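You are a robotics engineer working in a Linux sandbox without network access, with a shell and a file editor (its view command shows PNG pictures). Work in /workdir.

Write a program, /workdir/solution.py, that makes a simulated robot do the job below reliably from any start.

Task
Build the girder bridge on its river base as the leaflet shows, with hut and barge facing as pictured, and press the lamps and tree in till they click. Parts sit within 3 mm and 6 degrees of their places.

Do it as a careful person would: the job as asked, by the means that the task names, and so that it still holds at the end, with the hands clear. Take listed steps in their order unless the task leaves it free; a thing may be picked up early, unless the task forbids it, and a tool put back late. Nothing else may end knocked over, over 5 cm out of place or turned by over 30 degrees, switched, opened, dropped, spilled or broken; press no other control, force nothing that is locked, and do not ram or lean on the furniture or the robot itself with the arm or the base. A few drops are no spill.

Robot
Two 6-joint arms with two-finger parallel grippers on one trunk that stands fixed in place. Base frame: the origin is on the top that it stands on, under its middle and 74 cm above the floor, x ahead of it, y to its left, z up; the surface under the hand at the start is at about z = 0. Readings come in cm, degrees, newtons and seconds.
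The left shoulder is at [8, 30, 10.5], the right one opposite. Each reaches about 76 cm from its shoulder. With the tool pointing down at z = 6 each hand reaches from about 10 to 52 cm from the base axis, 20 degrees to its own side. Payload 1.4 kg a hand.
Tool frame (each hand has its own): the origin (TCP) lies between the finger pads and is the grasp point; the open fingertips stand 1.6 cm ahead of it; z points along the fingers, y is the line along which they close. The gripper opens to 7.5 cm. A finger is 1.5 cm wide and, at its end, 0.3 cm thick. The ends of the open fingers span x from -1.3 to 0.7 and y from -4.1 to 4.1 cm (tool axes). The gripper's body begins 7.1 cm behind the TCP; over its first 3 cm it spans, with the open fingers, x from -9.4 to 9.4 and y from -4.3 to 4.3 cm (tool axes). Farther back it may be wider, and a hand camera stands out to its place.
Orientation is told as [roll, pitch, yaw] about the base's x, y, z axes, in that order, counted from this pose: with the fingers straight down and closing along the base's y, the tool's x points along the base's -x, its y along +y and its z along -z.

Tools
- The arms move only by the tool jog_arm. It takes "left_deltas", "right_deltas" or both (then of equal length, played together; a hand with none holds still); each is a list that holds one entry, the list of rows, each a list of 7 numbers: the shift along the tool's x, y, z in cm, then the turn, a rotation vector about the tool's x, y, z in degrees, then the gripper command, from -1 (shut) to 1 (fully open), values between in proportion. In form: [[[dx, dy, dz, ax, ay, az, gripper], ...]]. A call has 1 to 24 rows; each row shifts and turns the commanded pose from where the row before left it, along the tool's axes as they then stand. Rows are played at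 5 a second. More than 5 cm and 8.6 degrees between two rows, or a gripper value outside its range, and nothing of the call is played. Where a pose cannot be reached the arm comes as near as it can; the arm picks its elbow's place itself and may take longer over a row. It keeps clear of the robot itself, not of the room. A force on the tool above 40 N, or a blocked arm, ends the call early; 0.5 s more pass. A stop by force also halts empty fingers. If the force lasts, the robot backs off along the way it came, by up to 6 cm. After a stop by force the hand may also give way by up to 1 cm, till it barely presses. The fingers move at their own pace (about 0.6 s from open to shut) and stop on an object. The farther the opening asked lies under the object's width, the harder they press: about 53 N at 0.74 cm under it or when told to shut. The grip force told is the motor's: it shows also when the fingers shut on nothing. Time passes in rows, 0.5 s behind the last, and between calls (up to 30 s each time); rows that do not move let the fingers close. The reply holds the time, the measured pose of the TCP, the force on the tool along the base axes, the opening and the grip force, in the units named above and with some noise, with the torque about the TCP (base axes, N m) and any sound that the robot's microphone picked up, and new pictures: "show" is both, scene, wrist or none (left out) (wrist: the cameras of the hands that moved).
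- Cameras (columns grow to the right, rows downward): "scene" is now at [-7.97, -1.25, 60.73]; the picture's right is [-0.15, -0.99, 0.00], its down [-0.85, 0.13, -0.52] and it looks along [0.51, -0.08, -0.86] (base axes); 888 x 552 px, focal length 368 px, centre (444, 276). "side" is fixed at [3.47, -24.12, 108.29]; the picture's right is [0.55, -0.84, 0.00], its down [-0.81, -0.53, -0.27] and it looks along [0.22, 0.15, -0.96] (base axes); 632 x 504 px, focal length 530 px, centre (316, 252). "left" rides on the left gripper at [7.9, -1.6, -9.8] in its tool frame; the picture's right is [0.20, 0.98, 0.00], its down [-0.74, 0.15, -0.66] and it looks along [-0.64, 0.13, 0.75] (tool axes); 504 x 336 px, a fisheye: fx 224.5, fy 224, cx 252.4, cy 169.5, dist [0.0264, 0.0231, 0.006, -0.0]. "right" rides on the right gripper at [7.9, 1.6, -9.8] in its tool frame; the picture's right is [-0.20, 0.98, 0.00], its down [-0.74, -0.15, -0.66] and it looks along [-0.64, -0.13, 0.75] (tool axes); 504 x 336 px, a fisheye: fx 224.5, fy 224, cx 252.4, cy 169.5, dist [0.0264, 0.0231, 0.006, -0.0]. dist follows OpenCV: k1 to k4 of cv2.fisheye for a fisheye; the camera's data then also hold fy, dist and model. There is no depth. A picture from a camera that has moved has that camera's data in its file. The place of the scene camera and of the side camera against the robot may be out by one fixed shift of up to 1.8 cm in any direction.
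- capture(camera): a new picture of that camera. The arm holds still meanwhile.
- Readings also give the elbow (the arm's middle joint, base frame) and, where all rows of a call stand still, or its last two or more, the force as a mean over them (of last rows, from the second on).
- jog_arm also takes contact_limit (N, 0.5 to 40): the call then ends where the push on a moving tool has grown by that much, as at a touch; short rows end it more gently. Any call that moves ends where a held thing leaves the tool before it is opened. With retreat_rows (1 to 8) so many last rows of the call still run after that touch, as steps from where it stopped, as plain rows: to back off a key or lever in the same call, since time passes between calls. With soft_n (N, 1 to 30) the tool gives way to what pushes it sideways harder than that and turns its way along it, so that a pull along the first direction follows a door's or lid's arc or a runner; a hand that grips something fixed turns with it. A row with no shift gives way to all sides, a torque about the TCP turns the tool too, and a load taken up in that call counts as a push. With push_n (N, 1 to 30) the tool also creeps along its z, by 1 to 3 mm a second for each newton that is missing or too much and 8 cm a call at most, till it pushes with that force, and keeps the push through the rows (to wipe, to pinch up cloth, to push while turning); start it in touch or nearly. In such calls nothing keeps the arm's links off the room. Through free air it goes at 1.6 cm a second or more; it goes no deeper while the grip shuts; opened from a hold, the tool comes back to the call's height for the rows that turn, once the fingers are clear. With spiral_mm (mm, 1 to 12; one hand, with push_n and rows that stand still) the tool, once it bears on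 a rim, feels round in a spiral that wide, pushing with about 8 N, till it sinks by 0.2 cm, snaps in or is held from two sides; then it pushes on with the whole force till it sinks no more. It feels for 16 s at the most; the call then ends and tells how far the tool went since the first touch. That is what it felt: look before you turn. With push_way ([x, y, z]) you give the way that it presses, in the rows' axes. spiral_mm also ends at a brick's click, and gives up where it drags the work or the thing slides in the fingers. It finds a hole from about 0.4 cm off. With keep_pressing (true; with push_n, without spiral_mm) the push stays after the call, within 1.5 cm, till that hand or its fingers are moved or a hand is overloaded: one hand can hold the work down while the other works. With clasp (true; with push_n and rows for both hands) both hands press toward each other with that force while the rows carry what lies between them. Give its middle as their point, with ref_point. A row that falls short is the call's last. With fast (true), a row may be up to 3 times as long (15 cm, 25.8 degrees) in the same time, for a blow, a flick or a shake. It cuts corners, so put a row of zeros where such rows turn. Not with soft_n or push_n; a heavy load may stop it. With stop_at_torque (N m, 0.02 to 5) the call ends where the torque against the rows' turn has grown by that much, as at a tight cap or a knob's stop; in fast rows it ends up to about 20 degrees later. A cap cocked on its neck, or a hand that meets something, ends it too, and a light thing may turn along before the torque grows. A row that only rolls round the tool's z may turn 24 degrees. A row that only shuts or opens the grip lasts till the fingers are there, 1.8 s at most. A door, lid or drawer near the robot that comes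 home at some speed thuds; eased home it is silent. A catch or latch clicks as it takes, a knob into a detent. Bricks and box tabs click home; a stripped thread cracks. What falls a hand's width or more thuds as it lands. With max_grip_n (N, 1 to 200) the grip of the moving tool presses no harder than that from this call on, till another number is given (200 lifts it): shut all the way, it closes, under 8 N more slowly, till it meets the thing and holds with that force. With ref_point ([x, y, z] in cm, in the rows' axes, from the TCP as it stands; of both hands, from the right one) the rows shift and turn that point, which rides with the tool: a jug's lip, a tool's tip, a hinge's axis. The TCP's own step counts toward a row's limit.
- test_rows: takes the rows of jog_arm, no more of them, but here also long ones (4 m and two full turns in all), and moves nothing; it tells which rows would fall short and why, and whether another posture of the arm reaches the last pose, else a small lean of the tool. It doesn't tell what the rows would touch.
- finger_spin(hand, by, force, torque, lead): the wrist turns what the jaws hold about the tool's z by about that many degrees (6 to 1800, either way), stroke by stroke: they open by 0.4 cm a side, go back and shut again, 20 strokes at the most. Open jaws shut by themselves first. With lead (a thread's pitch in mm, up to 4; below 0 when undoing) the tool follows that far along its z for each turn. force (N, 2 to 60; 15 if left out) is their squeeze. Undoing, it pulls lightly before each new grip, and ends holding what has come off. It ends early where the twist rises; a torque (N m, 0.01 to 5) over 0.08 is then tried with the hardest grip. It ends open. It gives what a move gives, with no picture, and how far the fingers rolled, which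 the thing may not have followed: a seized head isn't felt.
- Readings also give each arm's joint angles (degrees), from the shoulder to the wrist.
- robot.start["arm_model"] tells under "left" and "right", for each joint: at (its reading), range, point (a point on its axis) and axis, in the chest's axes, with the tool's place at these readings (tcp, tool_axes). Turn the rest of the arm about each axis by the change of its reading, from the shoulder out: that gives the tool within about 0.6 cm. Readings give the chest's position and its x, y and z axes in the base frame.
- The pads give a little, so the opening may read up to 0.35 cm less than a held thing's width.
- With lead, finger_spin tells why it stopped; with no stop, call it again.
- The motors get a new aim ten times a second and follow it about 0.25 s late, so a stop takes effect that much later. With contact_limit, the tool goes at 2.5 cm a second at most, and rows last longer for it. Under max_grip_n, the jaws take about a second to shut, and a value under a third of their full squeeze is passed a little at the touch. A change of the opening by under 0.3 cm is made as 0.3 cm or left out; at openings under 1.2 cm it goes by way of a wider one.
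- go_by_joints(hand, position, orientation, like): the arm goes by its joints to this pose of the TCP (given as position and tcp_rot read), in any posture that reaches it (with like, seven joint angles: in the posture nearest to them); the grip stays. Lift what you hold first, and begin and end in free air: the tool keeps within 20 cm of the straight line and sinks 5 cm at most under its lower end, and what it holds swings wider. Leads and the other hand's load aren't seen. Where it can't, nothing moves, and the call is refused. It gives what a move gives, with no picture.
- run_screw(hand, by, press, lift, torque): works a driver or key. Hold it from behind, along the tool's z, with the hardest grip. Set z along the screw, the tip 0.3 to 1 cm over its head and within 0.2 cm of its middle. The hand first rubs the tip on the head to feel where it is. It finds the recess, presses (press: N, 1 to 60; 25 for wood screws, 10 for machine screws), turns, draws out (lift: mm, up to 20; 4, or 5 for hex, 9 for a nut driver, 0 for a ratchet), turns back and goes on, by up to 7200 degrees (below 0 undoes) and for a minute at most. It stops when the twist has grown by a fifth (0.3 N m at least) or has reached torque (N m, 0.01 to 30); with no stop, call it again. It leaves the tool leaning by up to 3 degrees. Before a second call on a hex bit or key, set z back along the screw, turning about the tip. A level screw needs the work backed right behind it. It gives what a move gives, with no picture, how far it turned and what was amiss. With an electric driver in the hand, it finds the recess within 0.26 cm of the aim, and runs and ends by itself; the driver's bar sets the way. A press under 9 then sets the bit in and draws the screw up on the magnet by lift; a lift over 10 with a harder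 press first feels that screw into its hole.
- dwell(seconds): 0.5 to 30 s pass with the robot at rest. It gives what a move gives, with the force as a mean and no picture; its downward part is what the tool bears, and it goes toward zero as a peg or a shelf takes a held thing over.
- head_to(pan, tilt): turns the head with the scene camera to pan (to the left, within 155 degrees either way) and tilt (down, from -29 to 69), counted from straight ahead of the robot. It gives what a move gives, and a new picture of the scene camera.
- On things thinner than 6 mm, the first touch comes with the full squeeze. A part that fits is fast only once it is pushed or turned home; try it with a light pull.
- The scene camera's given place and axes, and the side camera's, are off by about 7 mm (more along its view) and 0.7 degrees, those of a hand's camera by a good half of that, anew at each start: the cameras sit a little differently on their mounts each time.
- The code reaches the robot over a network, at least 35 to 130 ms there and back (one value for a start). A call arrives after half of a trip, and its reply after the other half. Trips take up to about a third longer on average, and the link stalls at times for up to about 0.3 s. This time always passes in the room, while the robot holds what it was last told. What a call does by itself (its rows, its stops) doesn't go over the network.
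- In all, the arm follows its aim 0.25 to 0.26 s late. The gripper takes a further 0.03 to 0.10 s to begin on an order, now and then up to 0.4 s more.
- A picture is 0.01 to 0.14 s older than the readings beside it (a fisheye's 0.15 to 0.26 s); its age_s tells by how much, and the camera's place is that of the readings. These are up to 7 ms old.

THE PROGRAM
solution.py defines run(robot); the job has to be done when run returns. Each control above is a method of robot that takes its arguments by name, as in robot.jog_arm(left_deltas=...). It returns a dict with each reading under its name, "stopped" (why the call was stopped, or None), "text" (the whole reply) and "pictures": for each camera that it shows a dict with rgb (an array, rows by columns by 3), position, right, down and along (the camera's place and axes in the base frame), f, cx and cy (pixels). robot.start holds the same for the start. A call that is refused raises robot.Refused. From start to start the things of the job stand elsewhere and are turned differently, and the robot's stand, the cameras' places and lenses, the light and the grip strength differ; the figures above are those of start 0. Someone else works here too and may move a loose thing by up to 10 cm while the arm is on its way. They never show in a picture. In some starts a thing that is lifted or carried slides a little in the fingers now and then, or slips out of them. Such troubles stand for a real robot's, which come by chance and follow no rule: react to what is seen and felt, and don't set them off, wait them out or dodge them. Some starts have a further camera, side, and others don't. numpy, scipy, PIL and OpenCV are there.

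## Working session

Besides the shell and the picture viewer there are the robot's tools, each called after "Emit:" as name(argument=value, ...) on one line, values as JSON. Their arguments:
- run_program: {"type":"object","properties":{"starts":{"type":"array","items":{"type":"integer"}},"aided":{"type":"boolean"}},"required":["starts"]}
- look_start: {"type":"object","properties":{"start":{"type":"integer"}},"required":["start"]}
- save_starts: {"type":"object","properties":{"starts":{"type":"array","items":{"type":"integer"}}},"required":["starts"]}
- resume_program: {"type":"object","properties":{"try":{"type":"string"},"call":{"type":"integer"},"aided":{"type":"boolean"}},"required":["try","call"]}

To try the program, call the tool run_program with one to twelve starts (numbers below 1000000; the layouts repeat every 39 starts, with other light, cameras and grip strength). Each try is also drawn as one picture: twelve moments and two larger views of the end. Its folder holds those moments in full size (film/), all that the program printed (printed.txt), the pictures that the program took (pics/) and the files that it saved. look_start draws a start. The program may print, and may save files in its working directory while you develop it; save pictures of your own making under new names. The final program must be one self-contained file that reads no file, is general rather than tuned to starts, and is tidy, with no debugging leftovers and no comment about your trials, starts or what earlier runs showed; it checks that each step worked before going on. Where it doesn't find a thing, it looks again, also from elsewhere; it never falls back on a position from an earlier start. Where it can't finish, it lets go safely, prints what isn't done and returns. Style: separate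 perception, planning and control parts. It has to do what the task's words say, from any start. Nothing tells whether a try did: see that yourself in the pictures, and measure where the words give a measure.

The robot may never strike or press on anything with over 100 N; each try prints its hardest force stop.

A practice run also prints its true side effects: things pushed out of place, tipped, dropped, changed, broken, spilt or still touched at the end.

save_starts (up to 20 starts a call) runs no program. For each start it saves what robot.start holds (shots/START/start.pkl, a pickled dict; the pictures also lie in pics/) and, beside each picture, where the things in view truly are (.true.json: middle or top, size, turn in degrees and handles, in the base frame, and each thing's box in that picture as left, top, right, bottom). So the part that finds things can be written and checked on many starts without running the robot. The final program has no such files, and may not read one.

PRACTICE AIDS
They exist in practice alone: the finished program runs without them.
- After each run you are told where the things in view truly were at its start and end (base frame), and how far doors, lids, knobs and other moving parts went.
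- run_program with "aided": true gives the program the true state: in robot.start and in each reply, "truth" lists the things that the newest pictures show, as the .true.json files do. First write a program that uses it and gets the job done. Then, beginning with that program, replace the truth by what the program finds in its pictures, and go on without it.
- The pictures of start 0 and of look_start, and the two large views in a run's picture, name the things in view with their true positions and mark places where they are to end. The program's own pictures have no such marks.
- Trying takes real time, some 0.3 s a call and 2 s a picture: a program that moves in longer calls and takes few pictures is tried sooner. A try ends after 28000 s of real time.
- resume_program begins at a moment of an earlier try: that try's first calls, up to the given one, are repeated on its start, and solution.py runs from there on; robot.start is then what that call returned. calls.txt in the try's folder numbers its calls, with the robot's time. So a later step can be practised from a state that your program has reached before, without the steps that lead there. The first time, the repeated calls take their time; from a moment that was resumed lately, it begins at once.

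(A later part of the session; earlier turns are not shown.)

```bash
cd /workdir && cat src/g_plan.py
```

```text
# ======================================================================================================
# Planning
# ======================================================================================================

JOINT_REACH = np.array([45, 45, 35, 22, 17, 11])
TRANSIT_ROOM = 2.0
TUCKED = np.array([(-15, 70, 80, 0), (-45, 125, 80, 0)]) * DEG


def finger_skin(side):
    points = []
    for z in (1.55, 1.2, 0.8, 0.4, -0.1, -0.6, -1.2, -1.8, -2.5, -3.2, -4, -4.7, -6):
        rear, *faces = (np.interp(-z, -FINGER_SECTIONS[:, 0], column) for column in FINGER_SECTIONS.T[1:])
        points += [(x, side * y, z) for x in np.linspace(rear, FINGER_FRONT, int(4.6 - 0.9 * z)) for y in faces]
    return np.array(points)


class Probe:
    """Points on moving bodies, in small clusters. Each group is a frame's number, the room it wants, and points."""

    SIZE = 24

    def __init__(self, groups):
        clusters = [(number, room, cluster) for number, room, points in groups for cluster in self._split(points)]
        self.frames, self.room, points = (np.array(column) for column in zip(*clusters))
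        self.centres = (points.min(axis=1) + points.max(axis=1)) / 2
        self.radii = np.linalg.norm(points - self.centres[:, None], axis=2).max(axis=1) + self.room
        self.points = np.swapaxes(points, 1, 2).astype(np.float32)

    def _split(self, points):
        if len(points) <= self.SIZE:
            return [np.resize(points, (self.SIZE, 3))]
        ordered = points[np.argsort(points[:, np.ptp(points, axis=0).argmax()])]
        return [cluster for half in np.array_split(ordered, 2) for cluster in self._split(half)]


@functools.cache
def arm_probe(load=None, links=True):
    """The probe for the frames of Arm.frames, with a part of the given kind in the hand."""
    groups = [(5, 0.2, skin(LINKS[5], 1.5)), (6, 0.3, skin(CAMERA, 1.3)), (7, 0, finger_skin(1)),
              (8, 0, finger_skin(-1))]
    if links:
        groups += [(number, 0.4, skin(LINKS[number], 3.2)) for number in (2, 3, 4)]
        groups.append((1, 0.4, np.array([point for point in skin(LINKS[1], 3.2) if point[2] > 8])))
    return Probe(groups + ([(9, 1.2, skin(load.shape, 1.0))] if load else []))


@functools.cache
def hand_corners(load=None):
    tips = lattice([0], [0], [1.5])
    return Probe([(5, 0, skin(LINKS[5], 20)), (6, 0, skin(CAMERA, 20)), (7, 0, tips), (8, 0, tips)]
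                 + ([(9, 0.5, skin(load.shape, 4))] if load else []))


class Space:
    """Obstacles as boxes, from (shape, pose, padding) triples."""

    def __init__(self, obstacles):
        poses = np.array([pose for shape, pose, _ in obstacles for _ in shape.boxes])
        boxes = np.vstack([shape.boxes for shape, _, _ in obstacles])
        self.padding = np.array([padding for shape, _, padding in obstacles for _ in shape.boxes])
        self.halves = (np.ptp(boxes, axis=1) / 2).astype(np.float32)
        poses[:, :3, 3] = apply(poses, boxes.mean(axis=1, keepdims=True))[:, 0]
        self.inverses, self.centres = inverse(poses)[:, :3].astype(np.float32), poses[:, :3, 3].astype(np.float32)
        extents = np.einsum("nij,nj->ni", np.abs(poses[:, :3, :3]), self.halves) + self.padding[:, None]
        self.extents = extents.astype(np.float32)

    def room_at(self, points, enough):
        return self.clearance(Probe([(0, 0, [np.zeros(3)])]), np.array([[shift(*point)] for point in points]), enough)

    def clearance(self, probe, frames, enough):
        """For each set of frames the room around the probe, told exactly only up to enough."""
        frames = frames.astype(np.float32)
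        centres = apply(frames[:, probe.frames], probe.centres[:, None])[:, :, 0].astype(np.float32)
        reach = (probe.radii + enough).astype(np.float32)
        middle, span = (centres.max(axis=0) + centres.min(axis=0)) / 2, np.ptp(centres, axis=0) / 2
        apart = np.abs(middle[:, None] - self.centres) - span[:, None] - self.extents
        cluster, box = np.nonzero(apart.max(axis=2) < reach[:, None])
        apart = np.abs(centres[:, cluster] - self.centres[box]) - self.extents[box]
        case, pair = np.nonzero(functools.reduce(np.maximum, np.moveaxis(apart, 2, 0)) < reach[cluster])
        cluster, box = cluster[pair], box[pair]
        relative = self.inverses[box] @ frames[case, probe.frames[cluster]]
        beyond = np.abs(relative[:, :, :3] @ probe.points[cluster] + relative[:, :, 3:]) - self.halves[box, :, None]
        outside = np.sqrt(np.sum(np.maximum(beyond, 0) ** 2, axis=1).min(axis=1))
        distance = outside + np.minimum(beyond.max(axis=1).min(axis=1), 0) - self.padding[box] - probe.room[cluster]
        room = np.full(len(frames), float(enough))
        np.minimum.at(room, case, distance)
        return room


OWN_LINKS = [Space([(shape, np.eye(4), 0.0)]) for shape in LINKS[:3]]
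BARRED_ZONES = [Space([(shape, np.eye(4), 0.0)]) for shape in BARRED]


def arm_room(space, frames, load=None, enough=TRANSIT_ROOM):
    """The room between an arm and the obstacles, or between its hand and its own links or the zones barred to it."""
    room = space.clearance(arm_probe(load), frames, enough)
    for number, link in enumerate(OWN_LINKS):
        room = np.minimum(room, link.clearance(hand_corners(load), inverse(frames[:, [number]]) @ frames, enough))
    for number, zone in enumerate(BARRED_ZONES, 10):
        room = np.minimum(room, zone.clearance(arm_probe(None, False), inverse(frames[:, [number]]) @ frames, enough))
    return room


def joint_distance(first, second):
    """Roughly how far the hand travels between two sets of joint angles."""
    return np.linalg.norm((first - second) * JOINT_REACH, axis=-1)


def cheapest_route(costs, goals):
    """The route from node 0 to the nearest goal (None if there is none), and each node's cost to that goal."""
    remaining, following, _ = dijkstra(costs, False, goals, return_predecessors=True, min_only=True)
    route = [0]
    while following[route[-1]] >= 0:
        route.append(following[route[-1]])
    return (route if np.isfinite(remaining[0]) else None), remaining


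def plan_path(world, arm, goal, gap):
    """Joint angles to pass on a free way to the goal, from a roadmap that is examined only where it is used."""
    space, load = Space(world.obstacles([arm, arm.load])), arm.load and arm.load.kind
    ends = np.array([arm.joints, goal])
    end_room = arm_room(space, arm.frames(ends, gap), load)

    def free(joints):
        near_ends = np.minimum(end_room, 0.7 * end_room) - 0.05 + 0.1 * joint_distance(joints[:, None], ends)
        wanted = np.minimum(near_ends.min(axis=1), TRANSIT_ROOM - 0.01)
        return arm_room(space, arm.frames(joints, gap), load) > wanted

    nodes, verdicts = ends, {}
    for attempt in range(9):
        costs = joint_distance(nodes[:, None], nodes) + 12
        while True:
            for (a, b), verdict in verdicts.items():
                if not verdict:
                    costs[a, b] = costs[b, a] = np.inf
            route = cheapest_route(costs, [1])[0]
            if route is None or len(verdicts) > 45 * (attempt + 1):
                break
            for a, b in itertools.pairwise(route):
                if (a, b) not in verdicts:
                    shares = (1 - np.cos(np.linspace(0, math.pi, int(costs[a, b] / 1.8)))) / 2
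                    verdicts[a, b] = free(nodes[a] + shares[:, None] * (nodes[b] - nodes[a])).all()
                if not verdicts[a, b]:
                    break
            else:
                return nodes[route]
        near = arm.links(ends[np.arange(16) % 2])[:, 5]
        near[:, :3, 3] += RANDOM.uniform(3, 14, (16, 1)) * (UP + RANDOM.normal(0, 0.2 + 0.1 * attempt, (16, 3)))
        between = ends[0] + RANDOM.uniform(0, 1, (16, 1)) * (ends[1] - ends[0])
        between[:, 1:5] += RANDOM.uniform(0.2, 1, (16, 1)) * (TUCKED[np.arange(16) % 2] - between[:, 1:5])
        fresh = np.vstack([arm.joints_for(near), between + RANDOM.normal(0, 0.05 + 0.05 * attempt, (16, 6))])
        fresh = np.clip(fresh[np.isfinite(fresh).all(axis=1)], arm.low + 3 * DEG, arm.high - 3 * DEG)
        nodes = np.vstack([nodes, fresh[free(fresh)]])
    return None


def headroom(world, arm, tool):
    """The pose up to 3 cm above a tool pose at which a loaded arm begins or ends its travel."""
    tools = np.array([shift(z=rise) @ tool for rise in range(4)])
    joints = arm.joints_for(tools)
    room = arm_room(Space(world.obstacles([arm, arm.load])), arm.frames(np.nan_to_num(joints), arm.gap))
    fine = (arm.leeway(joints) > 2 * DEG) & (room > min(room[0], 0.8) - 0.05)
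    return tools[np.cumprod(fine[1:]).sum()]


def plan_views(world, arm, target, nearest, without=(), unlike=()):
    """Costs and joint angles, best first, at which the hand's camera sees the target, if possible not from some eyes."""
    angles = RANDOM.uniform((0, 32, -80, 10, -25), (360, 85, 80, 28, 25), (9000, 5)) * DEG
    (azimuth, elevation, roll, above, aside), ranges = angles.T, nearest + 32 * RANDOM.uniform(0, 1, len(angles)) ** 2
    cameras = turn(2, azimuth) @ turn(0, -90 * DEG - elevation) @ turn(2, roll)
    sight = cameras[:, :3, 2].copy()
    cameras[:, :3, 3] = target - sight * ranges[:, None]
    joints = arm.joints_for(cameras @ turn(1, aside) @ turn(0, -above) @ inverse(arm.mount))
    costs = (0.1 * ranges + 0.012 * joint_distance(joints, arm.joints) + 2 * np.abs(elevation - 52 * DEG)
             + np.hypot(above - 15 * DEG, aside))
    for eye in unlike:
        costs += 4 * np.maximum(sight @ unit(target - eye), 0) ** 8
    chosen = np.flatnonzero(arm.leeway(joints) > 6 * DEG)
    chosen = chosen[np.argsort(costs[chosen])]
    space, bodies = Space(world.obstacles([arm, arm.load], parked=True)), world.bodies([*world.arms, *without])
    for start in range(0, len(chosen), 60):
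        batch = chosen[start:start + 60]
        in_view = cast(bodies, target, -sight[batch])[0] * ranges[batch] < 1
        room = arm_room(space, arm.frames(joints[batch], WIDEST), arm.load and arm.load.kind)
        for number in batch[in_view & (room > 1.8)]:
            yield costs[number], joints[number]


def hand_frames(arm, tools, gaps):
    """Like Arm.frames for the hand alone, from tool poses."""
    frames = arm.frames(np.tile(arm.joints, (len(tools), 1)), gaps)
    return tools[:, None] @ inverse(frames[:, 5:6]) @ frames


@functools.cache
def grasps_of(kind):
    """All ways to hold a kind of part: the tool's poses in its frame, the widths, and a cost for each."""
    poses, widths, costs = [], [], []
    for axis, faces, cost, points in kind.grips:
        for point, sign, angle in itertools.product(points, (1, -1), np.arange(36) * 10 * DEG):
            closing, ahead = sign * np.eye(3)[axis], np.eye(3)[(axis + 1) % 3]
            pose = frame(np.array([np.cross(closing, ahead), closing, ahead]).T, point)
            pose = pose @ turn(1, angle) @ shift(*-FINGERTIP)
            if not poses or np.abs((kind.symmetries @ pose)[:, None] - poses).max(axis=(2, 3)).min() > 1e-6:
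                poses.append(pose)
                widths.append(faces)
                costs.append(cost + 0.25 * math.hypot(*point[:2]))
    poses, widths, costs = np.array(poses), np.array(widths), np.array(costs)
    frames = hand_frames(Arm("left", shift(7.9, 0, -8.6)), poses, widths + 0.1)
    clear = Space([(kind.shape, np.eye(4), 0.0)]).clearance(arm_probe(None, False), frames, 0.1) > 0.01
    return poses[clear], widths[clear], costs[clear]


class Stop:
    """A pose in which a part rests, with the variants in which a hand may meet it there.

    A girder may lean a little in its slot. With skew, the fingers may close askew and so pull the part straight.
    """

    def __init__(self, kind, pose, cost=0.0, spare=1.4, skew=False):
        leans = (0, -3.5, 3.5, -7, 7) if kind in GIRDERS and pose[2, 2] > 0.9 else (0,)
        skews = list(itertools.product((0, -11, 11), (0, -20, 20))) if skew and not kind.round else [(0, 0)]
        variants = [(kind.levelled(pose) @ twin, shift(z=0.45) @ turn(0, lean * DEG) @ shift(z=-0.45),
                     shift(*FINGERTIP) @ turn(0, roll * DEG) @ turn(2, spin * DEG) @ shift(*-FINGERTIP),
                     cost + 0.025 * lean ** 2 + 0.25 * abs(roll) + 0.1 * abs(spin), spare + 1.2 * bool(roll or spin))
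                    for twin in kind.symmetries for lean in leans for roll, spin in skews]
        self.rests, self.leans, self.skews, self.extra, self.spares = (np.array(column) for column in zip(*variants))
        self.costs = self.examined = None
        self.stances = {}

    def tools(self, variants, grasps):
        return self.rests[variants] @ self.leans[variants] @ grasps @ self.skews[variants]


class Stance:
    """How an arm takes a part that rests in a pose, or leaves it there.

    reach is the tool's pose against the resting part, grasp that against the held part, and away the way that the
    open hand goes back.
    """

    def __init__(self, arm, rest, tool, grasp, width, gap, away, in_air=False):
        self.arm, self.rest, self.tool, self.reach, self.grasp = arm, rest, tool, inverse(rest) @ tool, grasp
        self.width, self.gap, self.away, self.in_air = width, gap, away, in_air


def posture_costs(arm, tools):
    """How awkward tool poses are for an arm; infinite where it cannot take them."""
    joints = arm.joints_for(tools)
    leeway = arm.leeway(joints) / DEG
    overlook = tools[:, 2, :3] @ unit(arm.mount[:3, 3])
    costs = (0.2 + (np.maximum(14 - leeway, 0) / 9) ** 2 + 1.5 * (1 + tools[:, 2, 2])
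             + 3 * np.maximum(0.5 - overlook, 0) + 0.3 * joints[:, 4] ** 2)
    return np.where(leeway > 3, costs, np.inf)


class Transfer:
    """Finds the cheapest chain of stances that brings a part to one of the goal poses.

    The graph has a node for each stop (a pose in which the part rests) and for each hold (an arm with a grasp).
    Stops link the holds that work there, and holds of different arms are linked by hand-overs in the air.
    Links are first priced by the arm's posture alone and examined only when the cheapest route uses them.
    """

    HANDOVER, BATCH = 10.0, 32

    def __init__(self, world, part, goals, stopovers=(), skew=False, handovers=False, shunned=()):
        self.world, self.part, self.goals = world, part, list(range(1, len(goals) + 1))
        self.spaces = {arm: Space(world.obstacles([arm, part], parked=True)) for arm in world.arms}
        self.itself = Space([(part.kind.shape, np.eye(4), 0.0)])
        self.grasps, self.widths, self.grasp_costs = grasps_of(part.kind)
        holder = world.holder(part)
        if holder:
            self.grasps = np.concatenate([self.grasps, [inverse(holder.hold)]])
            self.widths, self.grasp_costs = np.append(self.widths, holder.gap + 0.2), np.append(self.grasp_costs, 0)
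        self.count = len(self.grasps)
        self.stops = [Stop(part.kind, part.pose, skew=skew), *goals, *stopovers]
        for stop in self.stops:
            stop.costs = np.hstack([self._estimate(stop, arm, shunned) for arm in world.arms])
            stop.examined = np.zeros(stop.costs.shape, bool)
        if holder:
            self.stops[0].costs[:], self.stops[0].examined[:] = np.inf, True
            self.stops[0].costs[0, (world.arms.index(holder) + 1) * self.count - 1] = 0.1
        self.passes, self.meetings = self._estimate_passes() if handovers else np.zeros((0, 0)), {}
        self.cost, self.chain = self._solve()

    def _estimate(self, stop, arm, shunned):
        corners = apply(self.grasps, np.vstack([lattice((-9.5, 0), (-4.3, 4.3), [-7]), arm.mount[:3, 3]]))
        variant, grasp = np.nonzero((corners @ stop.rests[:, 2, :3].T + stop.rests[:, 2, 3]).min(axis=1).T > 0.3)
        tools = stop.tools(variant, self.grasps[grasp])
        costs = np.full((len(stop.rests), self.count), np.inf, np.float32)
        costs[variant, grasp] = posture_costs(arm, tools) + 0.7 * self.grasp_costs[grasp] + stop.extra[variant]
        for tool in (tool for other_arm, tool in shunned if other_arm is arm):
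            apart = angle_between(tools, tool) / (35 * DEG) + np.linalg.norm((tools - tool)[:, :3, 3], axis=1) / 4
            costs[variant, grasp] += 4 * np.maximum(1 - apart, 0)
        return costs

    def _estimate_passes(self):
        tips, ahead = apply(self.grasps, [FINGERTIP])[:, 0], self.grasps[:, :3, 2]
        likely = (ahead @ ahead.T < 0.1) & (np.linalg.norm(tips[:, None] - tips, axis=2) > 1.5)
        onward = np.einsum("abi,ai->ab", tips - tips[:, None], ahead) > -0.5
        return np.where(likely & onward & onward.T, self.HANDOVER + 1 + ahead @ ahead.T, np.inf)

    def _solve(self):
        first_hold = len(self.stops)
        links = np.array([stop.costs.min(axis=0) for stop in self.stops])
        for _ in range(120):
            (stops, holds), (left, right) = np.nonzero(np.isfinite(links)), np.nonzero(np.isfinite(self.passes))
            ends = np.append(stops, first_hold + left), first_hold + np.append(holds, self.count + right)
            graph = csr_array((np.append(links[stops, holds], self.passes[left, right]), ends),
                              shape=(first_hold + 2 * self.count,) * 2)
            route, remaining = cheapest_route(graph, self.goals)
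            if route is None:
                break
            spent, chain, sound = dijkstra(graph, False, 0), [], True
            for a, b in itertools.pairwise(route):
                number, hold = min(a, b), max(a, b) - first_hold
                if number >= first_hold:
                    pair = number - first_hold, hold - self.count
                    if pair not in self.meetings and sound:
                        self._examine_pass(*pair)
                        sound = False
                    chain += self.meetings.get(pair, [])[::1 if a < b else -1]
                    continue
                stop = self.stops[number]
                link = stop.costs[:, hold].argmin(), hold
                if not stop.examined[link]:
                    self._examine_stop(stop, np.minimum(spent[number] + remaining, remaining[number] + spent)[first_hold:])
                    links[number], sound = stop.costs.min(axis=0), False
                chain.append(stop.stances.get(link))
            if sound:
                return remaining[0], chain
        return np.inf, None

    def _examine_stop(self, stop, further_costs):
        """Examines the most promising stances at a stop: the grip, the lift and the open hand's way back."""
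        promise = np.where(stop.examined, np.inf, stop.costs + further_costs)
        best = np.argsort(promise, axis=None)[:min(self.BATCH, np.isfinite(promise).sum())]
        all_variants, all_holds = np.unravel_index(best, promise.shape)
        stop.examined[all_variants, all_holds] = True
        for side in np.unique(all_holds // self.count):
            arm, chosen = self.world.arms[side], all_holds // self.count == side
            variants, holds = all_variants[chosen], all_holds[chosen]
            grasps, widths = self.grasps[holds % self.count], self.widths[holds % self.count]
            tools, gaps = stop.tools(variants, grasps), np.minimum(widths + stop.spares[variants], WIDEST)
            room = self._room(arm, tools, gaps, np.tile(self.part.kind.lift * UP, (len(holds), 1)), (0, 0.5, 1))
            aways, away_room = self._ways_back(arm, tools, gaps, stop.rests[variants], room > 0.03)
            extra = 2 * (1 - room) ** 2 + 6 * np.maximum(0.4 - away_room, 0)
            stop.costs[variants, holds] += np.where(np.minimum(room, away_room) > 0.03, extra, np.inf)
            for variant, hold, *details in zip(variants, holds, tools, grasps, widths, gaps, aways):
                stop.stances[variant, hold] = Stance(arm, stop.rests[variant], *details)

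    def _ways_back(self, arm, tools, gaps, rests, wanted):
        """The best straight way off the part for each tool pose, backward, upward or between, and its room."""
        aways, room = np.zeros((len(tools), 3)), np.full(len(tools), -1.0)
        beyond = apply(rests, self.part.kind.shape.points) - apply(tools, [FINGERTIP])
        for rise in (0, 0.5, 1):
            cases = np.flatnonzero(wanted & (room < 0.4))
            if len(cases):
                ways = unit(rise * UP - (1 - rise) * tools[cases, :3, 2])
                ways *= np.clip(np.einsum("npi,ni->np", beyond[cases], ways).max(axis=1) + 1.8, 2.5, 8)[:, None]
                found = self._room(arm, tools[cases], gaps[cases], ways, (0, 0.3, 0.65, 1), rests[cases])
                better = found > room[cases]
                aways[cases[better]], room[cases[better]] = ways[better], found[better]
        return aways, room

    def _room(self, arm, tools, gaps, ways, shares, part_poses=None):
        """The least room of an open hand on straight ways, with the part as an obstacle if its poses are given."""
        moved = np.repeat(tools, len(shares), axis=0)
        moved[:, :3, 3] += (ways[:, None] * np.array(shares)[:, None]).reshape(-1, 3)
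        joints = arm.joints_for(moved)
        frames = arm.frames(np.nan_to_num(joints), np.repeat(gaps, len(shares)))
        room = np.where(arm.leeway(joints) > 2 * DEG, arm_room(self.spaces[arm], frames, None, 1.0), -1)
        if part_poses is not None:
            local = np.repeat(inverse(part_poses), len(shares), axis=0)[:, None] @ frames
            room = np.minimum(room, self.itself.clearance(arm_probe(None, False), local, 1.0))
        return room.reshape(len(tools), -1).min(axis=1)

    def _hand_room(self, side, grasp):
        """The room between one arm's hand in a grasp and the other's hand on its way into each grasp."""
        gaps = np.minimum(self.widths + 1.6, WIDEST)
        frames = hand_frames(self.world.arms[side], self.grasps[[grasp] * 2], [gaps[grasp], self.widths[grasp]])
        hand = Space([(shape, pose, 0.0) for poses in frames for shape, pose in zip(ARM_SHAPES[5:], poses[5:])])
        other = self.world.arms[1 - side]
        return np.min([hand.clearance(arm_probe(None, False), hand_frames(other, self.grasps @ shift(z=-back), gaps), 1.0)
                       for back in (0, 2.5, 5)], axis=0)

    def _examine_pass(self, left, right):
        """Looks for a pose in the air in which both arms can hold the part with these grasps."""
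        self.passes[left, self._hand_room(0, left) < 0.45] = np.inf
        self.passes[self._hand_room(1, right) < 0.45, right] = np.inf
        estimate, self.passes[left, right] = self.passes[left, right], np.inf
        if not np.isfinite(estimate):
            return
        angles = RANDOM.uniform(-math.pi, math.pi, (3, 3000))
        poses = turn(2, angles[0]) @ turn(1, np.arccos(angles[1] / math.pi)) @ turn(2, angles[2])
        poses[:, :3, 3] = apply(self.world.stand, RANDOM.uniform((16, -14, 18), (42, 14, 38), (3000, 3)))
        holds = list(zip(self.world.arms, (left, right)))
        leeway = np.min([arm.leeway(arm.joints_for(poses @ self.grasps[grasp])) for arm, grasp in holds], axis=0)
        for number in np.argsort(-leeway)[:min(12, np.sum(leeway > 8 * DEG))]:
            pose, stances = poses[number], []
            for arm, grasp in holds:
                tool, width = pose @ self.grasps[grasp], self.widths[grasp]
                stances.append(Stance(arm, pose, tool, self.grasps[grasp], width, min(width + 1.6, WIDEST),
                                      -5.5 * tool[:3, 2], True))
            if all(self._room(s.arm, s.tool[None], [s.gap], s.away[None], (0, 0.3, 0.6, 1), pose[None]) > 0.3
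                   for s in stances) and self._arms_apart(stances):
                self.passes[left, right] = estimate + max(0, 1 - leeway[number] / (20 * DEG))
                self.meetings[left, right] = stances
                return

    def _arms_apart(self, stances):
        """Whether each arm keeps well away from the room and from the links behind the other's hand."""
        frames = [s.arm.frames(s.arm.joints_for(s.tool)[None], s.gap) for s in stances]
        links = [Space([(shape, pose, 0.0) for shape, pose in zip(LINKS[:5], poses[0])]) for poses in frames]
        return all(other.clearance(arm_probe(), own, 3) > 2.2 and arm_room(self.spaces[stance.arm], own) > 1.9
                   for stance, own, other in zip(stances, frames, links[::-1]))


def stopovers(world, part, spots=8, yaws=8):
    """Stops at which the part can be left for a while: free slots for a girder, else free level ground."""
    if part.kind in GIRDERS:
        slots = RACK_SLOTS + [seat.pose for seat in SEATS if seat.kind in GIRDERS and world.seated(seat.hosts[0])]
        return [Stop(part.kind, slot, 3.0, 1.1) for slot in slots if world.vacant(slot, [part])]
    radius = part.kind.shape.radius
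    places = lattice(np.arange(-44, 8, 2.5), np.arange(-46, 52, 2.5))
    heights = np.array([ground_height(*(places + corner).T) for corner in lattice(*[(-radius, radius)] * 2)])
    places = np.column_stack([places, heights[0]])[(np.ptp(heights, axis=0) == 0) & (heights[0] <= BOARD_TOP)]
    places = places[np.all((places[:, :2] > np.array([TABLE.low[0], CABLES_Y]) + radius)
                           & (places[:, :2] < TABLE.high[:2] - radius - 2), axis=1)]
    room = Space(world.obstacles([*world.arms, part, TABLE, BOARD])).room_at(places + UP, radius + 6)
    reaches = np.array([np.linalg.norm(places[:, :2] - (arm.stand @ arm.foot)[:2, 3], axis=1) for arm in world.arms])
    merit = room - 0.1 * reaches.max(axis=0) - 0.1 * np.abs(reaches - 40).min(axis=0)
    merit[(room < radius + 1) | (apply(inverse(world.stand), places)[:, 0] < 11)] = -np.inf
    poses = []
    for _ in range(spots):
        if np.isfinite(merit.max()):
            place = places[merit.argmax()]
            merit[np.linalg.norm(places - place, axis=1) < 9] = -np.inf
            turns = turn(2, RANDOM.uniform(0, 1) + np.arange(yaws) * 2 * math.pi / yaws)
            poses += [shift(*place) @ yaw @ rest for rest in part.kind.steady_rests for yaw in turns]
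    return [Stop(part.kind, pose, 2.5) for pose in poses]


def plan_transfer(world, seat, parts, shunned):
    """The best transfer of one of the parts to the seat; harder means are tried only if the simple ones are poor."""
    best = None
    for good_enough, roundabout, handovers in ((5.5, False, False), (20, True, False), (np.inf, True, True)):
        for part in parts:
            transfer = Transfer(world, part, [Stop(part.kind, seat.pose, spare=0.9)],
                                stopovers(world, part) if roundabout else (),
                                roundabout and part.kind not in GIRDERS, handovers, shunned)
            if transfer.chain and (best is None or transfer.cost < best.cost):
                best = transfer
        if best and best.cost < good_enough:
            break
    return best


def plan_setting_aside(world, part, shunned, away_from=()):
    """A transfer of a part to any free place that is well away from some points; None if there is none."""
    goals = [stop for stop in stopovers(world, part, 12) if all(distance(stop.rests[0, :3, 3], point) > 19 for point in away_from)]
    transfer = goals and Transfer(world, part, goals, (), part.kind not in GIRDERS, False, shunned)
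    return transfer if transfer and transfer.chain else None


def plan_clearing(world, places, keep, shunned):
    """A transfer that takes the loose part nearest to some crowded places well away from them."""
    for part in sorted(world.loose(), key=lambda other: distance(places, other.centre).min()):
        if part not in keep and distance(places, part.centre).min() < 17 and part.kind not in GIRDERS:
            transfer = plan_setting_aside(world, part, shunned, places)
            if transfer:
                return transfer
    return None
```

```bash
cd /workdir && cat src/h_rig.py src/i_survey.py src/j_hand.py src/k_build.py
```

```text
# ======================================================================================================
# Control
# ======================================================================================================

class Setback(Exception):
    """A step has not gone as planned, so the builder has to look and plan again."""


def told_tool(reply, hand):
    roll, pitch, yaw = np.array(reply[f"{hand}_tcp_rot"]) * DEG
    return shift(*reply[f"{hand}_position"]) @ turn(2, yaw) @ turn(1, pitch) @ turn(0, roll) @ turn(1, math.pi)


class Rig:
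    """Moves the robot, and keeps the world's arms in step with its readings."""

    def __init__(self, robot):
        self.robot = robot
        self.world = World([Arm(hand, inverse(told_tool(robot.start, hand)) @ View(robot.start["pictures"][hand]).pose)
                            for hand in HANDS])
        self.openings = dict.fromkeys(self.world.arms, WIDEST)
        self.read(robot.start)

    def read(self, reply):
        self.reply = reply
        for arm in self.world.arms:
            arm.joints, arm.gap = arm.told_joints(told_tool(reply, arm.hand)), reply[f"{arm.hand}_finger_gap"]
            if arm.load:
                arm.load.pose = arm.tool @ arm.hold

    def force(self, arm):
        """The force on the tool, in the kit's axes."""
        force = self.reply.get(f"{arm.hand}_mean force", self.reply[f"{arm.hand}_ft_force"])
        return arm.stand[:3, :3] @ force

    def play(self, arm, joints=(), still=0, **options):
        """Passes through the joint angles, one row each, and rests for some rows. Tells why it stopped, if it did."""
        poses = arm.told_tool(np.vstack([arm.joints, *joints]))
        steps = [untwist(step) for step in inverse(poses[:-1]) @ poses[1:]] + [np.zeros(6)] * still
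        rows = [[*step[:3].tolist(), *(step[3:] / DEG).tolist(), 2 * float(self.openings[arm]) / WIDEST - 1]
                for step in steps]
        for start in range(0, len(rows), 24):
            try:
                self.read(self.robot.jog_arm(**{f"{arm.hand}_deltas": [rows[start:start + 24]]}, **options))
            except self.robot.Refused as refusal:
                raise Setback(str(refusal)) from refusal
            if arm.load and arm.gap < 0.12:
                raise Setback(f"the {arm.load.kind.name} has left the fingers")
            trouble = self.reply["stopped"] or ("out of reach" if "out of reach" in self.reply["text"] else None)
            if trouble:
                return trouble
        return None

    def grip(self, arm, opening):
        if abs(opening - self.openings[arm]) > 0.05:
            self.openings[arm] = opening
            self.play(arm, still=2)

    def slide(self, arm, *tools, pace=1.0, still=2, **options):
        """Takes the tool through some poses on straight lines, at so many cm a row."""
        poses = [arm.tool]
        for tool in tools:
            start, step = poses[-1], untwist(inverse(poses[-1]) @ tool)
            rows = math.ceil(max(np.linalg.norm(step[:3]) / pace, np.linalg.norm(step[3:]) / (4 * DEG), 1))
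            poses += [start @ twist(step * row / rows) for row in range(1, rows + 1)]
        joints = arm.joints_for(np.array(poses))
        joints = joints[1:] + arm.joints - joints[0]
        if arm.leeway(joints).min() < -3 * DEG:
            raise Setback("a pose is out of reach")
        return self.play(arm, np.clip(joints, arm.low, arm.high), still, **options)

    def reach(self, arm, *tools, tolerance=0.12, **options):
        """Slides, and then makes up for what the soft joints have left of the way."""
        stopped = self.slide(arm, *tools, **options)
        for _ in range(2):
            if not stopped and np.linalg.norm((arm.tool - tools[-1])[:3, 3]) > tolerance:
                stopped = self.slide(arm, tools[-1], **options)
        return stopped

    def press(self, arm):
        """Presses the load straight down, feeling for its hole. Tells whether it clicked."""
        self.play(arm, still=10, push_n=28, spiral_mm=3, push_way=(-arm.tool[2, :3]).tolist())
        return "click" in self.reply["text"]

    def travel(self, arm, goal, opening=None):
        """Takes the arm to some joint angles on a free way. An empty hand arrives with the given opening."""
        if opening and opening < arm.gap and not arm.load:
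            self.grip(arm, opening)
        path = plan_path(self.world, arm, goal, arm.gap) if arm.leeway(goal) > 0 else None
        if path is None:
            raise Setback("there is no free way")
        self.follow(arm, path[1:])
        if opening and not arm.load:
            self.grip(arm, opening)

    def follow(self, arm, path):
        for number, joints in enumerate(path, 1):
            poses = arm.told_tool(np.linspace(arm.joints, joints, 12))
            effort = max(joint_distance(arm.joints, joints) / 6, angle_between(poses[1:], poses[:-1]).max() / DEG)
            rows = int(effort + 2 * effort ** 0.5 + 1)
            shares = (1 - np.cos(np.linspace(0, math.pi, rows + 1)[1:, None])) / 2
            stopped = self.play(arm, arm.joints + shares * (joints - arm.joints), 2 * (number == len(path)), fast=True)
            if stopped:
                raise Setback(stopped)

    def unfold(self, arm):
        """Draws the hand up and in, and parks the arm. That needs no knowledge of the room."""
        self.follow(arm, [np.array([arm.joints[0], *TUCKED[0], 0]), arm.parked])

    def park(self, arm):
        if joint_distance(arm.joints, arm.parked) > 3:
            self.travel(arm, arm.parked)

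    def make_way(self, arm):
        for other in self.world.arms:
            if other is not arm:
                self.park(other)

    def gaze(self, pan, tilt=57):
        self.read(self.robot.head_to(pan=float(pan), tilt=tilt))
        return scene_view(self.world, self.reply["pictures"]["scene"])

    def look(self, arm, bent=False):
        return wrist_view(self.world, arm, self.robot.capture(camera=arm.hand)["pictures"][arm.hand], bent)


class Surveyor:
    """Finds the kit and its parts with the cameras of head and hands."""

    CLOSE = 34

    def __init__(self, rig):
        self.rig, self.world, self.pan, self.clutter = rig, rig.world, 0.0, []

    def get_bearings(self):
        """Finds the river base, and shows it to each hand from three sides, from which the arm's errors are learned."""
        rig, world = self.rig, self.world
        for arm in world.arms:
            rig.unfold(arm)
        pan = rig.reply["head pan, tilt"][0]
        if not any(rig.gaze(pan + more, tilt) for tilt in (57, 45) for more in (0, 25, -25, 50, -50)):
            raise Setback("the river base is not to be seen")
        self.pan = 0.7 * math.atan2(*inverse(world.stand)[1::-1, 3]) / DEG
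        for arm in world.arms:
            target, eyes = np.array([-3, np.clip((arm.stand @ arm.foot)[1, 3], -8, 8), 3]), []
            while len(arm.sightings) < 3 and len(eyes) < 7:
                view = self.look_at(target, unlike=eyes, arms=[arm], nearest=24)
                eyes.append(view.eye if view else target)

    def look_at(self, target, without=(), unlike=(), arms=None, nearest=19):
        """A view of a point from whichever hand gets a good one most easily; None if neither does."""
        rig, world = self.rig, self.world
        options = [(cost + 0.5 * (joint_distance(arm.joints, arm.parked) < 3), arm, joints) for arm in arms or world.arms
                   for cost, joints in itertools.islice(plan_views(world, arm, target, nearest, without, unlike), 0, 9, 4)]
        for _, arm, joints in sorted(options, key=lambda option: option[0]):
            try:
                rig.make_way(arm)
                rig.travel(arm, joints, WIDEST)
                return rig.look(arm)
            except Setback:
                continue
        return None

    def update(self):
        """Sees whether the loose parts are still where they were, and finds those that are not."""
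        if self.world.loose():
            audit(self.world, self.rig.gaze(self.pan))
        self.take_stock()

    def inspect(self, part, seat):
        """Whether close looks from up to two sides show a part in its seat."""
        eyes = []
        for _ in range(2):
            view = self.look_at(apply(seat.pose, seat.kind.shape.centre), [part], eyes, nearest=17)
            if view and is_seated(self.world, part, seat, view):
                return True
            eyes += [view.eye] if view else []
        return False

    def take_stock(self):
        """Looks until all parts are sure, or all places have been seen."""
        world, search, hint = self.world, None, None
        while world.missing():
            doubtful = sorted(world.doubtful(), key=lambda part: (part.kind in world.missing()) + part.clarity)
            if doubtful:
                hint = doubtful[-1].centre if hint is None and not world.wary else hint
                self.examine(doubtful[-1])
                continue
            search = search or self.search(hint)
            if not next(search, False):
                break
        world.parts, world.wary = [part for part in world.parts if part.sure], False

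    def examine(self, part):
        """Looks closely at a doubtful part, and settles what it and others near it are, if the view is enough for that."""
        world = self.world
        view = self.look_at(part.centre, [part], [seen.eye for seen in part.views])
        if view is None:
            world.parts.remove(part)
            return
        for other in sorted(world.doubtful(), key=lambda other: distance(other.centre, view.eye)):
            if other is part or (not other.views and distance(other.centre, view.eye) < self.CLOSE
                                 and visible_share(world, other, view) > 0.8):
                trust, lead = appraise(world, other, view)
                looks = min(len(other.views), 4) - 1
                if trust > (0.56, 0.5, 0.46, 0.42)[looks] and lead > (1.2, 1.1, 1.05, 1)[looks]:
                    other.sure, other.slack = True, 0.3
                elif trust < (0.3, 0.36, 0.4, 1)[looks] and other is part:
                    world.parts.remove(part)
                    self.clutter.append(part.centre)

    def search(self, hint):
        """Adds doubtful parts from one picture after another: from the head, then of the ground that is least known."""
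        rig, world = self.rig, self.world
        rig.make_way(None)
        world.wary = True
        places = lattice(np.arange(TABLE.low[0] + 2, TABLE.high[0] - 2, 2.5), np.arange(CABLES_Y - 8, TABLE.high[1], 2.5), [1.2])
        places[:, 2] += ground_height(*places.T[:2])
        room = Space(world.obstacles([*world.arms, World.LOW_AIR])).room_at(places, 1)
        reach = np.min([distance(places, (arm.stand @ arm.foot)[:3, 3]) for arm in world.arms], axis=0)
        places = places[(room > 0.9) & (reach < 66) & (apply(inverse(world.stand), places)[:, 0] > -4)]
        unseen = np.ones(len(places)) if hint is None else 1 + 20 * np.exp(-(distance(places, hint) / 14) ** 2)
        neighbours = np.exp(-(distance(places[:, None], places) / 7) ** 2)
        for number in range(28):
            if number in (0, 3, 4):
                view, farthest, left = rig.gaze(self.pan + {0: 0, 3: 30, 4: -30}[number]), 200, 0.1 if number == 0 else 0.7
            else:
                best = np.argmax(unseen * (neighbours @ unseen))
                unseen *= 1 - 0.8 * neighbours[best] ** 4
                view, farthest, left = self.look_at(places[best], nearest=27), 42, 0.03
            if view:
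                ranges = distance(places, view.eye)
                clear = cast(world.bodies(), view.eye, unit(places - view.eye))[0] * ranges < 1
                unseen[clear & (ranges < farthest) & view.covers(view.project(places), 25)] *= left
                discover(world, view, farthest, () if view.fisheye else self.clutter)
                yield True
class Handler:
    """Takes parts up and puts them down, and checks each move in the picture of the hand's camera."""

    DITHER = [(0, 0), (0, 0), (0.16, 0.16), (-0.16, -0.16), (0.16, -0.16), (-0.16, 0.16)]

    def __init__(self, rig):
        self.rig, self.world = rig, rig.world

    def take(self, part, stance, giving=None):
        """Grips a part and lifts it, or, with the stance of a giving arm, takes it over in the air."""
        rig, arm = self.rig, stance.arm
        part.pose = part.kind.nearest_twin(part.pose, stance.rest)
        if not giving:
            rig.make_way(arm)
        rig.travel(arm, arm.joints_for(shift(*stance.away) @ stance.tool), stance.gap)
        above = arm.tool
        try:
            self.close_on(part, stance)
        except Setback:
            rig.grip(arm, stance.gap)
            rig.slide(arm, above)
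            if not giving:
                part.question()
            raise
        if giving:
            self.let_go(giving)
        kept = untwist(inverse(part.pose @ stance.reach) @ arm.tool) * (1, 0, 1, 0, 1, 0)
        arm.load, arm.hold, part.clarity = part, inverse(stance.grasp @ twist(kept)), 0.55
        if giving:
            rig.park(giving.arm)
        elif rig.slide(arm, shift(z=1) @ arm.tool, headroom(self.world, arm, shift(z=part.kind.lift) @ arm.tool), pace=0.7):
            raise Setback(f"the {part.kind.name} does not come up")
        self.check_hold(arm)

    def close_on(self, part, stance):
        rig, arm = self.rig, stance.arm
        for slide, spin in ((0.45, 5), (0.2, 2)):
            if not refit_resting(self.world, part, rig.look(arm), slide, spin):
                raise Setback(f"the {part.kind.name} is not where it was")
            tool = part.pose @ stance.reach
            if slide > 0.3:
                trouble = rig.reach(arm, shift(*0.8 * stance.away) @ tool, tool, pace=0.8, tolerance=0.3)
            else:
                trouble = distance(arm.tool[:3, 3], tool[:3, 3]) > 0.17 and rig.reach(arm, tool, tolerance=0.17)
            if trouble:
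                raise Setback(trouble)
        rig.grip(arm, 0)
        if not -0.45 < arm.gap - stance.width < 0.3:
            raise Setback(f"the fingers have not closed well on the {part.kind.name}")

    def check_hold(self, arm, bent=False):
        view = self.rig.look(arm, bent)
        if not refit_held(self.world, arm, view):
            raise Setback(f"the {arm.load.kind.name} is not clearly seen in the hand")
        return view

    def carry(self, stance, rise):
        """Brings the load to where it is to be left, or so far above that. Gives the pose in which it is to be left."""
        rig, arm = self.rig, stance.arm
        wanted = stance.tool @ inverse(stance.grasp)

        def require_planned_grasp():
            slid = stance.grasp @ arm.hold
            tip = apply(stance.grasp, FINGERTIP)
            if distance(apply(slid, tip), tip) > 0.55 or angle_between(slid, np.eye(4)) > 8 * DEG:
                raise Setback(f"the {arm.load.kind.name} has slid in the fingers")

        require_planned_grasp()
        rig.make_way(arm)
        tool = shift(z=rise) @ wanted @ inverse(arm.hold)
        rig.travel(arm, arm.joints_for(headroom(self.world, arm, tool) if rise else tool))
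        self.check_hold(arm)
        require_planned_grasp()
        return wanted

    def put(self, stance, seat=None):
        """Leaves the load on the ground, in a slot or in its seat."""
        rig, arm = self.rig, stance.arm
        part = arm.load
        wanted = self.carry(stance, part.kind.lift)
        above = arm.tool
        place = seat or next((other for other in SEATS if distance(other.pose[:3, 3], wanted[:3, 3]) < 0.5), None)
        try:
            if place or (part.kind in GIRDERS and wanted[2, 2] > 0.9):
                self.insert(arm, wanted, place)
            else:
                tool = wanted @ inverse(arm.hold)
                rig.slide(arm, shift(z=0.8) @ tool, still=0)
                rig.slide(arm, shift(z=-0.15) @ tool, pace=0.25)
        except Setback:
            if arm.gap > 0.12:
                rig.slide(arm, shift(z=1) @ arm.tool, above)
            raise
        self.let_go(stance)
        part.pose, part.clarity = stance.rest, 0.0
        return rig.look(arm)

    def let_go(self, stance):
        stance.arm.load = None
        self.rig.grip(stance.arm, stance.gap)
        self.rig.slide(stance.arm, shift(*stance.away) @ stance.arm.tool, pace=0.7)

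    def insert(self, arm, wanted, seat):
        """Lines the load up over its socket and pushes it home. If it lands on the rim, it is lifted for another try."""
        rig, part = self.rig, arm.load
        kind = part.kind

        def measure(bent=False):
            view = self.check_hold(arm, bent)
            target = (seat_offset(self.world, seat, view) if seat else view.kit) @ wanted
            return kind.nearest_twin(target, part.pose) if kind.round else target

        def tool_at(height, aside=(0, 0)):
            return shift(*aside, height) @ target @ inverse(arm.hold)

        target, hover = wanted, kind.lift - 0.8
        rig.slide(arm, tool_at(hover + 0.4), still=0)
        for aside in self.DITHER:
            for _ in range(4):
                rig.slide(arm, tool_at(hover, aside), pace=0.4)
                target = measure()
                if misfit(kind, part.pose, shift(*aside) @ target)[0] < 0.11:
                    break
            for depth in (0.15, 0.3, 0.4):
                if kind.round:
                    rig.slide(arm, tool_at(0.4, aside), pace=0.25)
                    if rig.press(arm):
                        return
                else:
                    rig.slide(arm, tool_at(-depth, aside), pace=0.25)
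                target, aside = measure(True), (0, 0)
                beside, lowest, highest = misfit(kind, part.pose, target)
                if beside < 0.25 and highest < 0.28 and not kind.round:
                    if highest > 0.1:
                        rig.slide(arm, shift(z=-0.2) @ arm.tool, pace=0.15, still=0)
                    return
                if lowest > 0.5 or kind.round:
                    break
            rig.slide(arm, shift(z=hover - lowest) @ arm.tool, pace=0.4, still=0)
        raise Setback(f"the {kind.name} does not go in")
class Builder:
    """Fills the seats in the leaflet's order, and goes on from whatever a setback has left."""

    TRIES_PER_SEAT = 14

    def __init__(self, robot):
        self.rig = Rig(robot)
        self.world, self.surveyor, self.handler = self.rig.world, Surveyor(self.rig), Handler(self.rig)
        self.shunned, self.tries = [], dict.fromkeys(SEATS, 0)

    def build(self):
        self.surveyor.get_bearings()
        while seat := self.next_seat():
            self.tries[seat] += 1
            try:
                self.fill(seat)
            except Setback as setback:
                print(f"{seat.name}: {setback}")

    def next_seat(self):
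        return next((seat for seat in SEATS if not self.world.seated(seat) and self.tries[seat] < self.TRIES_PER_SEAT
                     and all(self.world.seated(host) for host in seat.hosts)), None)

    def held_part(self):
        """The part that a hand still holds, if any. One that has left the fingers is put in doubt."""
        for arm in self.world.arms:
            if arm.load:
                part, arm.load = arm.load, None
                self.rig.play(arm, still=2)
                if arm.gap > 0.12:
                    arm.load = part
                    refit_held(self.world, arm, self.rig.look(arm))
                    return part
                part.pose = part.kind.settled(part.pose)
                part.question()
        return None

    def fill(self, seat):
        world, held = self.world, self.held_part()
        if not held:
            self.surveyor.update()
        parts = world.loose(seat.kind) if not held else [held] * (held.kind is seat.kind)
        transfer = plan_transfer(world, seat, parts, self.shunned)
        if transfer:
            return self.execute(transfer, seat)
        if held:
            transfer = plan_setting_aside(world, held, self.shunned)
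        elif parts:
            transfer = plan_clearing(world, [seat.pose[:3, 3], *(part.centre for part in parts)], parts, self.shunned)
        if not transfer:
            self.tries[seat] += 4
            raise Setback("there is no way to bring the part there" if parts else "the part is not to be found")
        return self.execute(transfer, None)

    def execute(self, transfer, seat):
        part, giving = transfer.part, None
        for number, stance in enumerate(transfer.chain):
            try:
                if number % 2 == 0:
                    if stance:
                        self.handler.take(part, stance, giving)
                    giving = None
                elif stance.in_air:
                    self.handler.carry(stance, 0)
                    giving = stance
                else:
                    final = seat if stance is transfer.chain[-1] else None
                    self.confirm(part, final, self.handler.put(stance, final))
            except Setback:
                self.shunned.append((stance.arm, stance.tool))
                raise

    def confirm(self, part, seat, view):
        """Checks that a part that has been let go rests where it should."""
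        if seat:
            if not (is_seated(self.world, part, seat, view) or self.surveyor.inspect(part, seat)):
                part.question()
                raise Setback("it does not sit in its place")
            part.pose, part.seat, part.slack = seat.pose, seat, 0.05
        elif not refit_resting(self.world, part, view):
            part.question()
            raise Setback("it does not rest where it was put down")

    def withdraw(self):
        self.rig.make_way(None)


def run(robot):
    builder = Builder(robot)
    try:
        builder.build()
        builder.withdraw()
    except Setback as setback:
        print(f"Stopped: {setback}")
    undone = [seat.name for seat in SEATS if not builder.world.seated(seat)]
    print("Not done: " + ", ".join(undone) if undone else "The bridge is built.")
```

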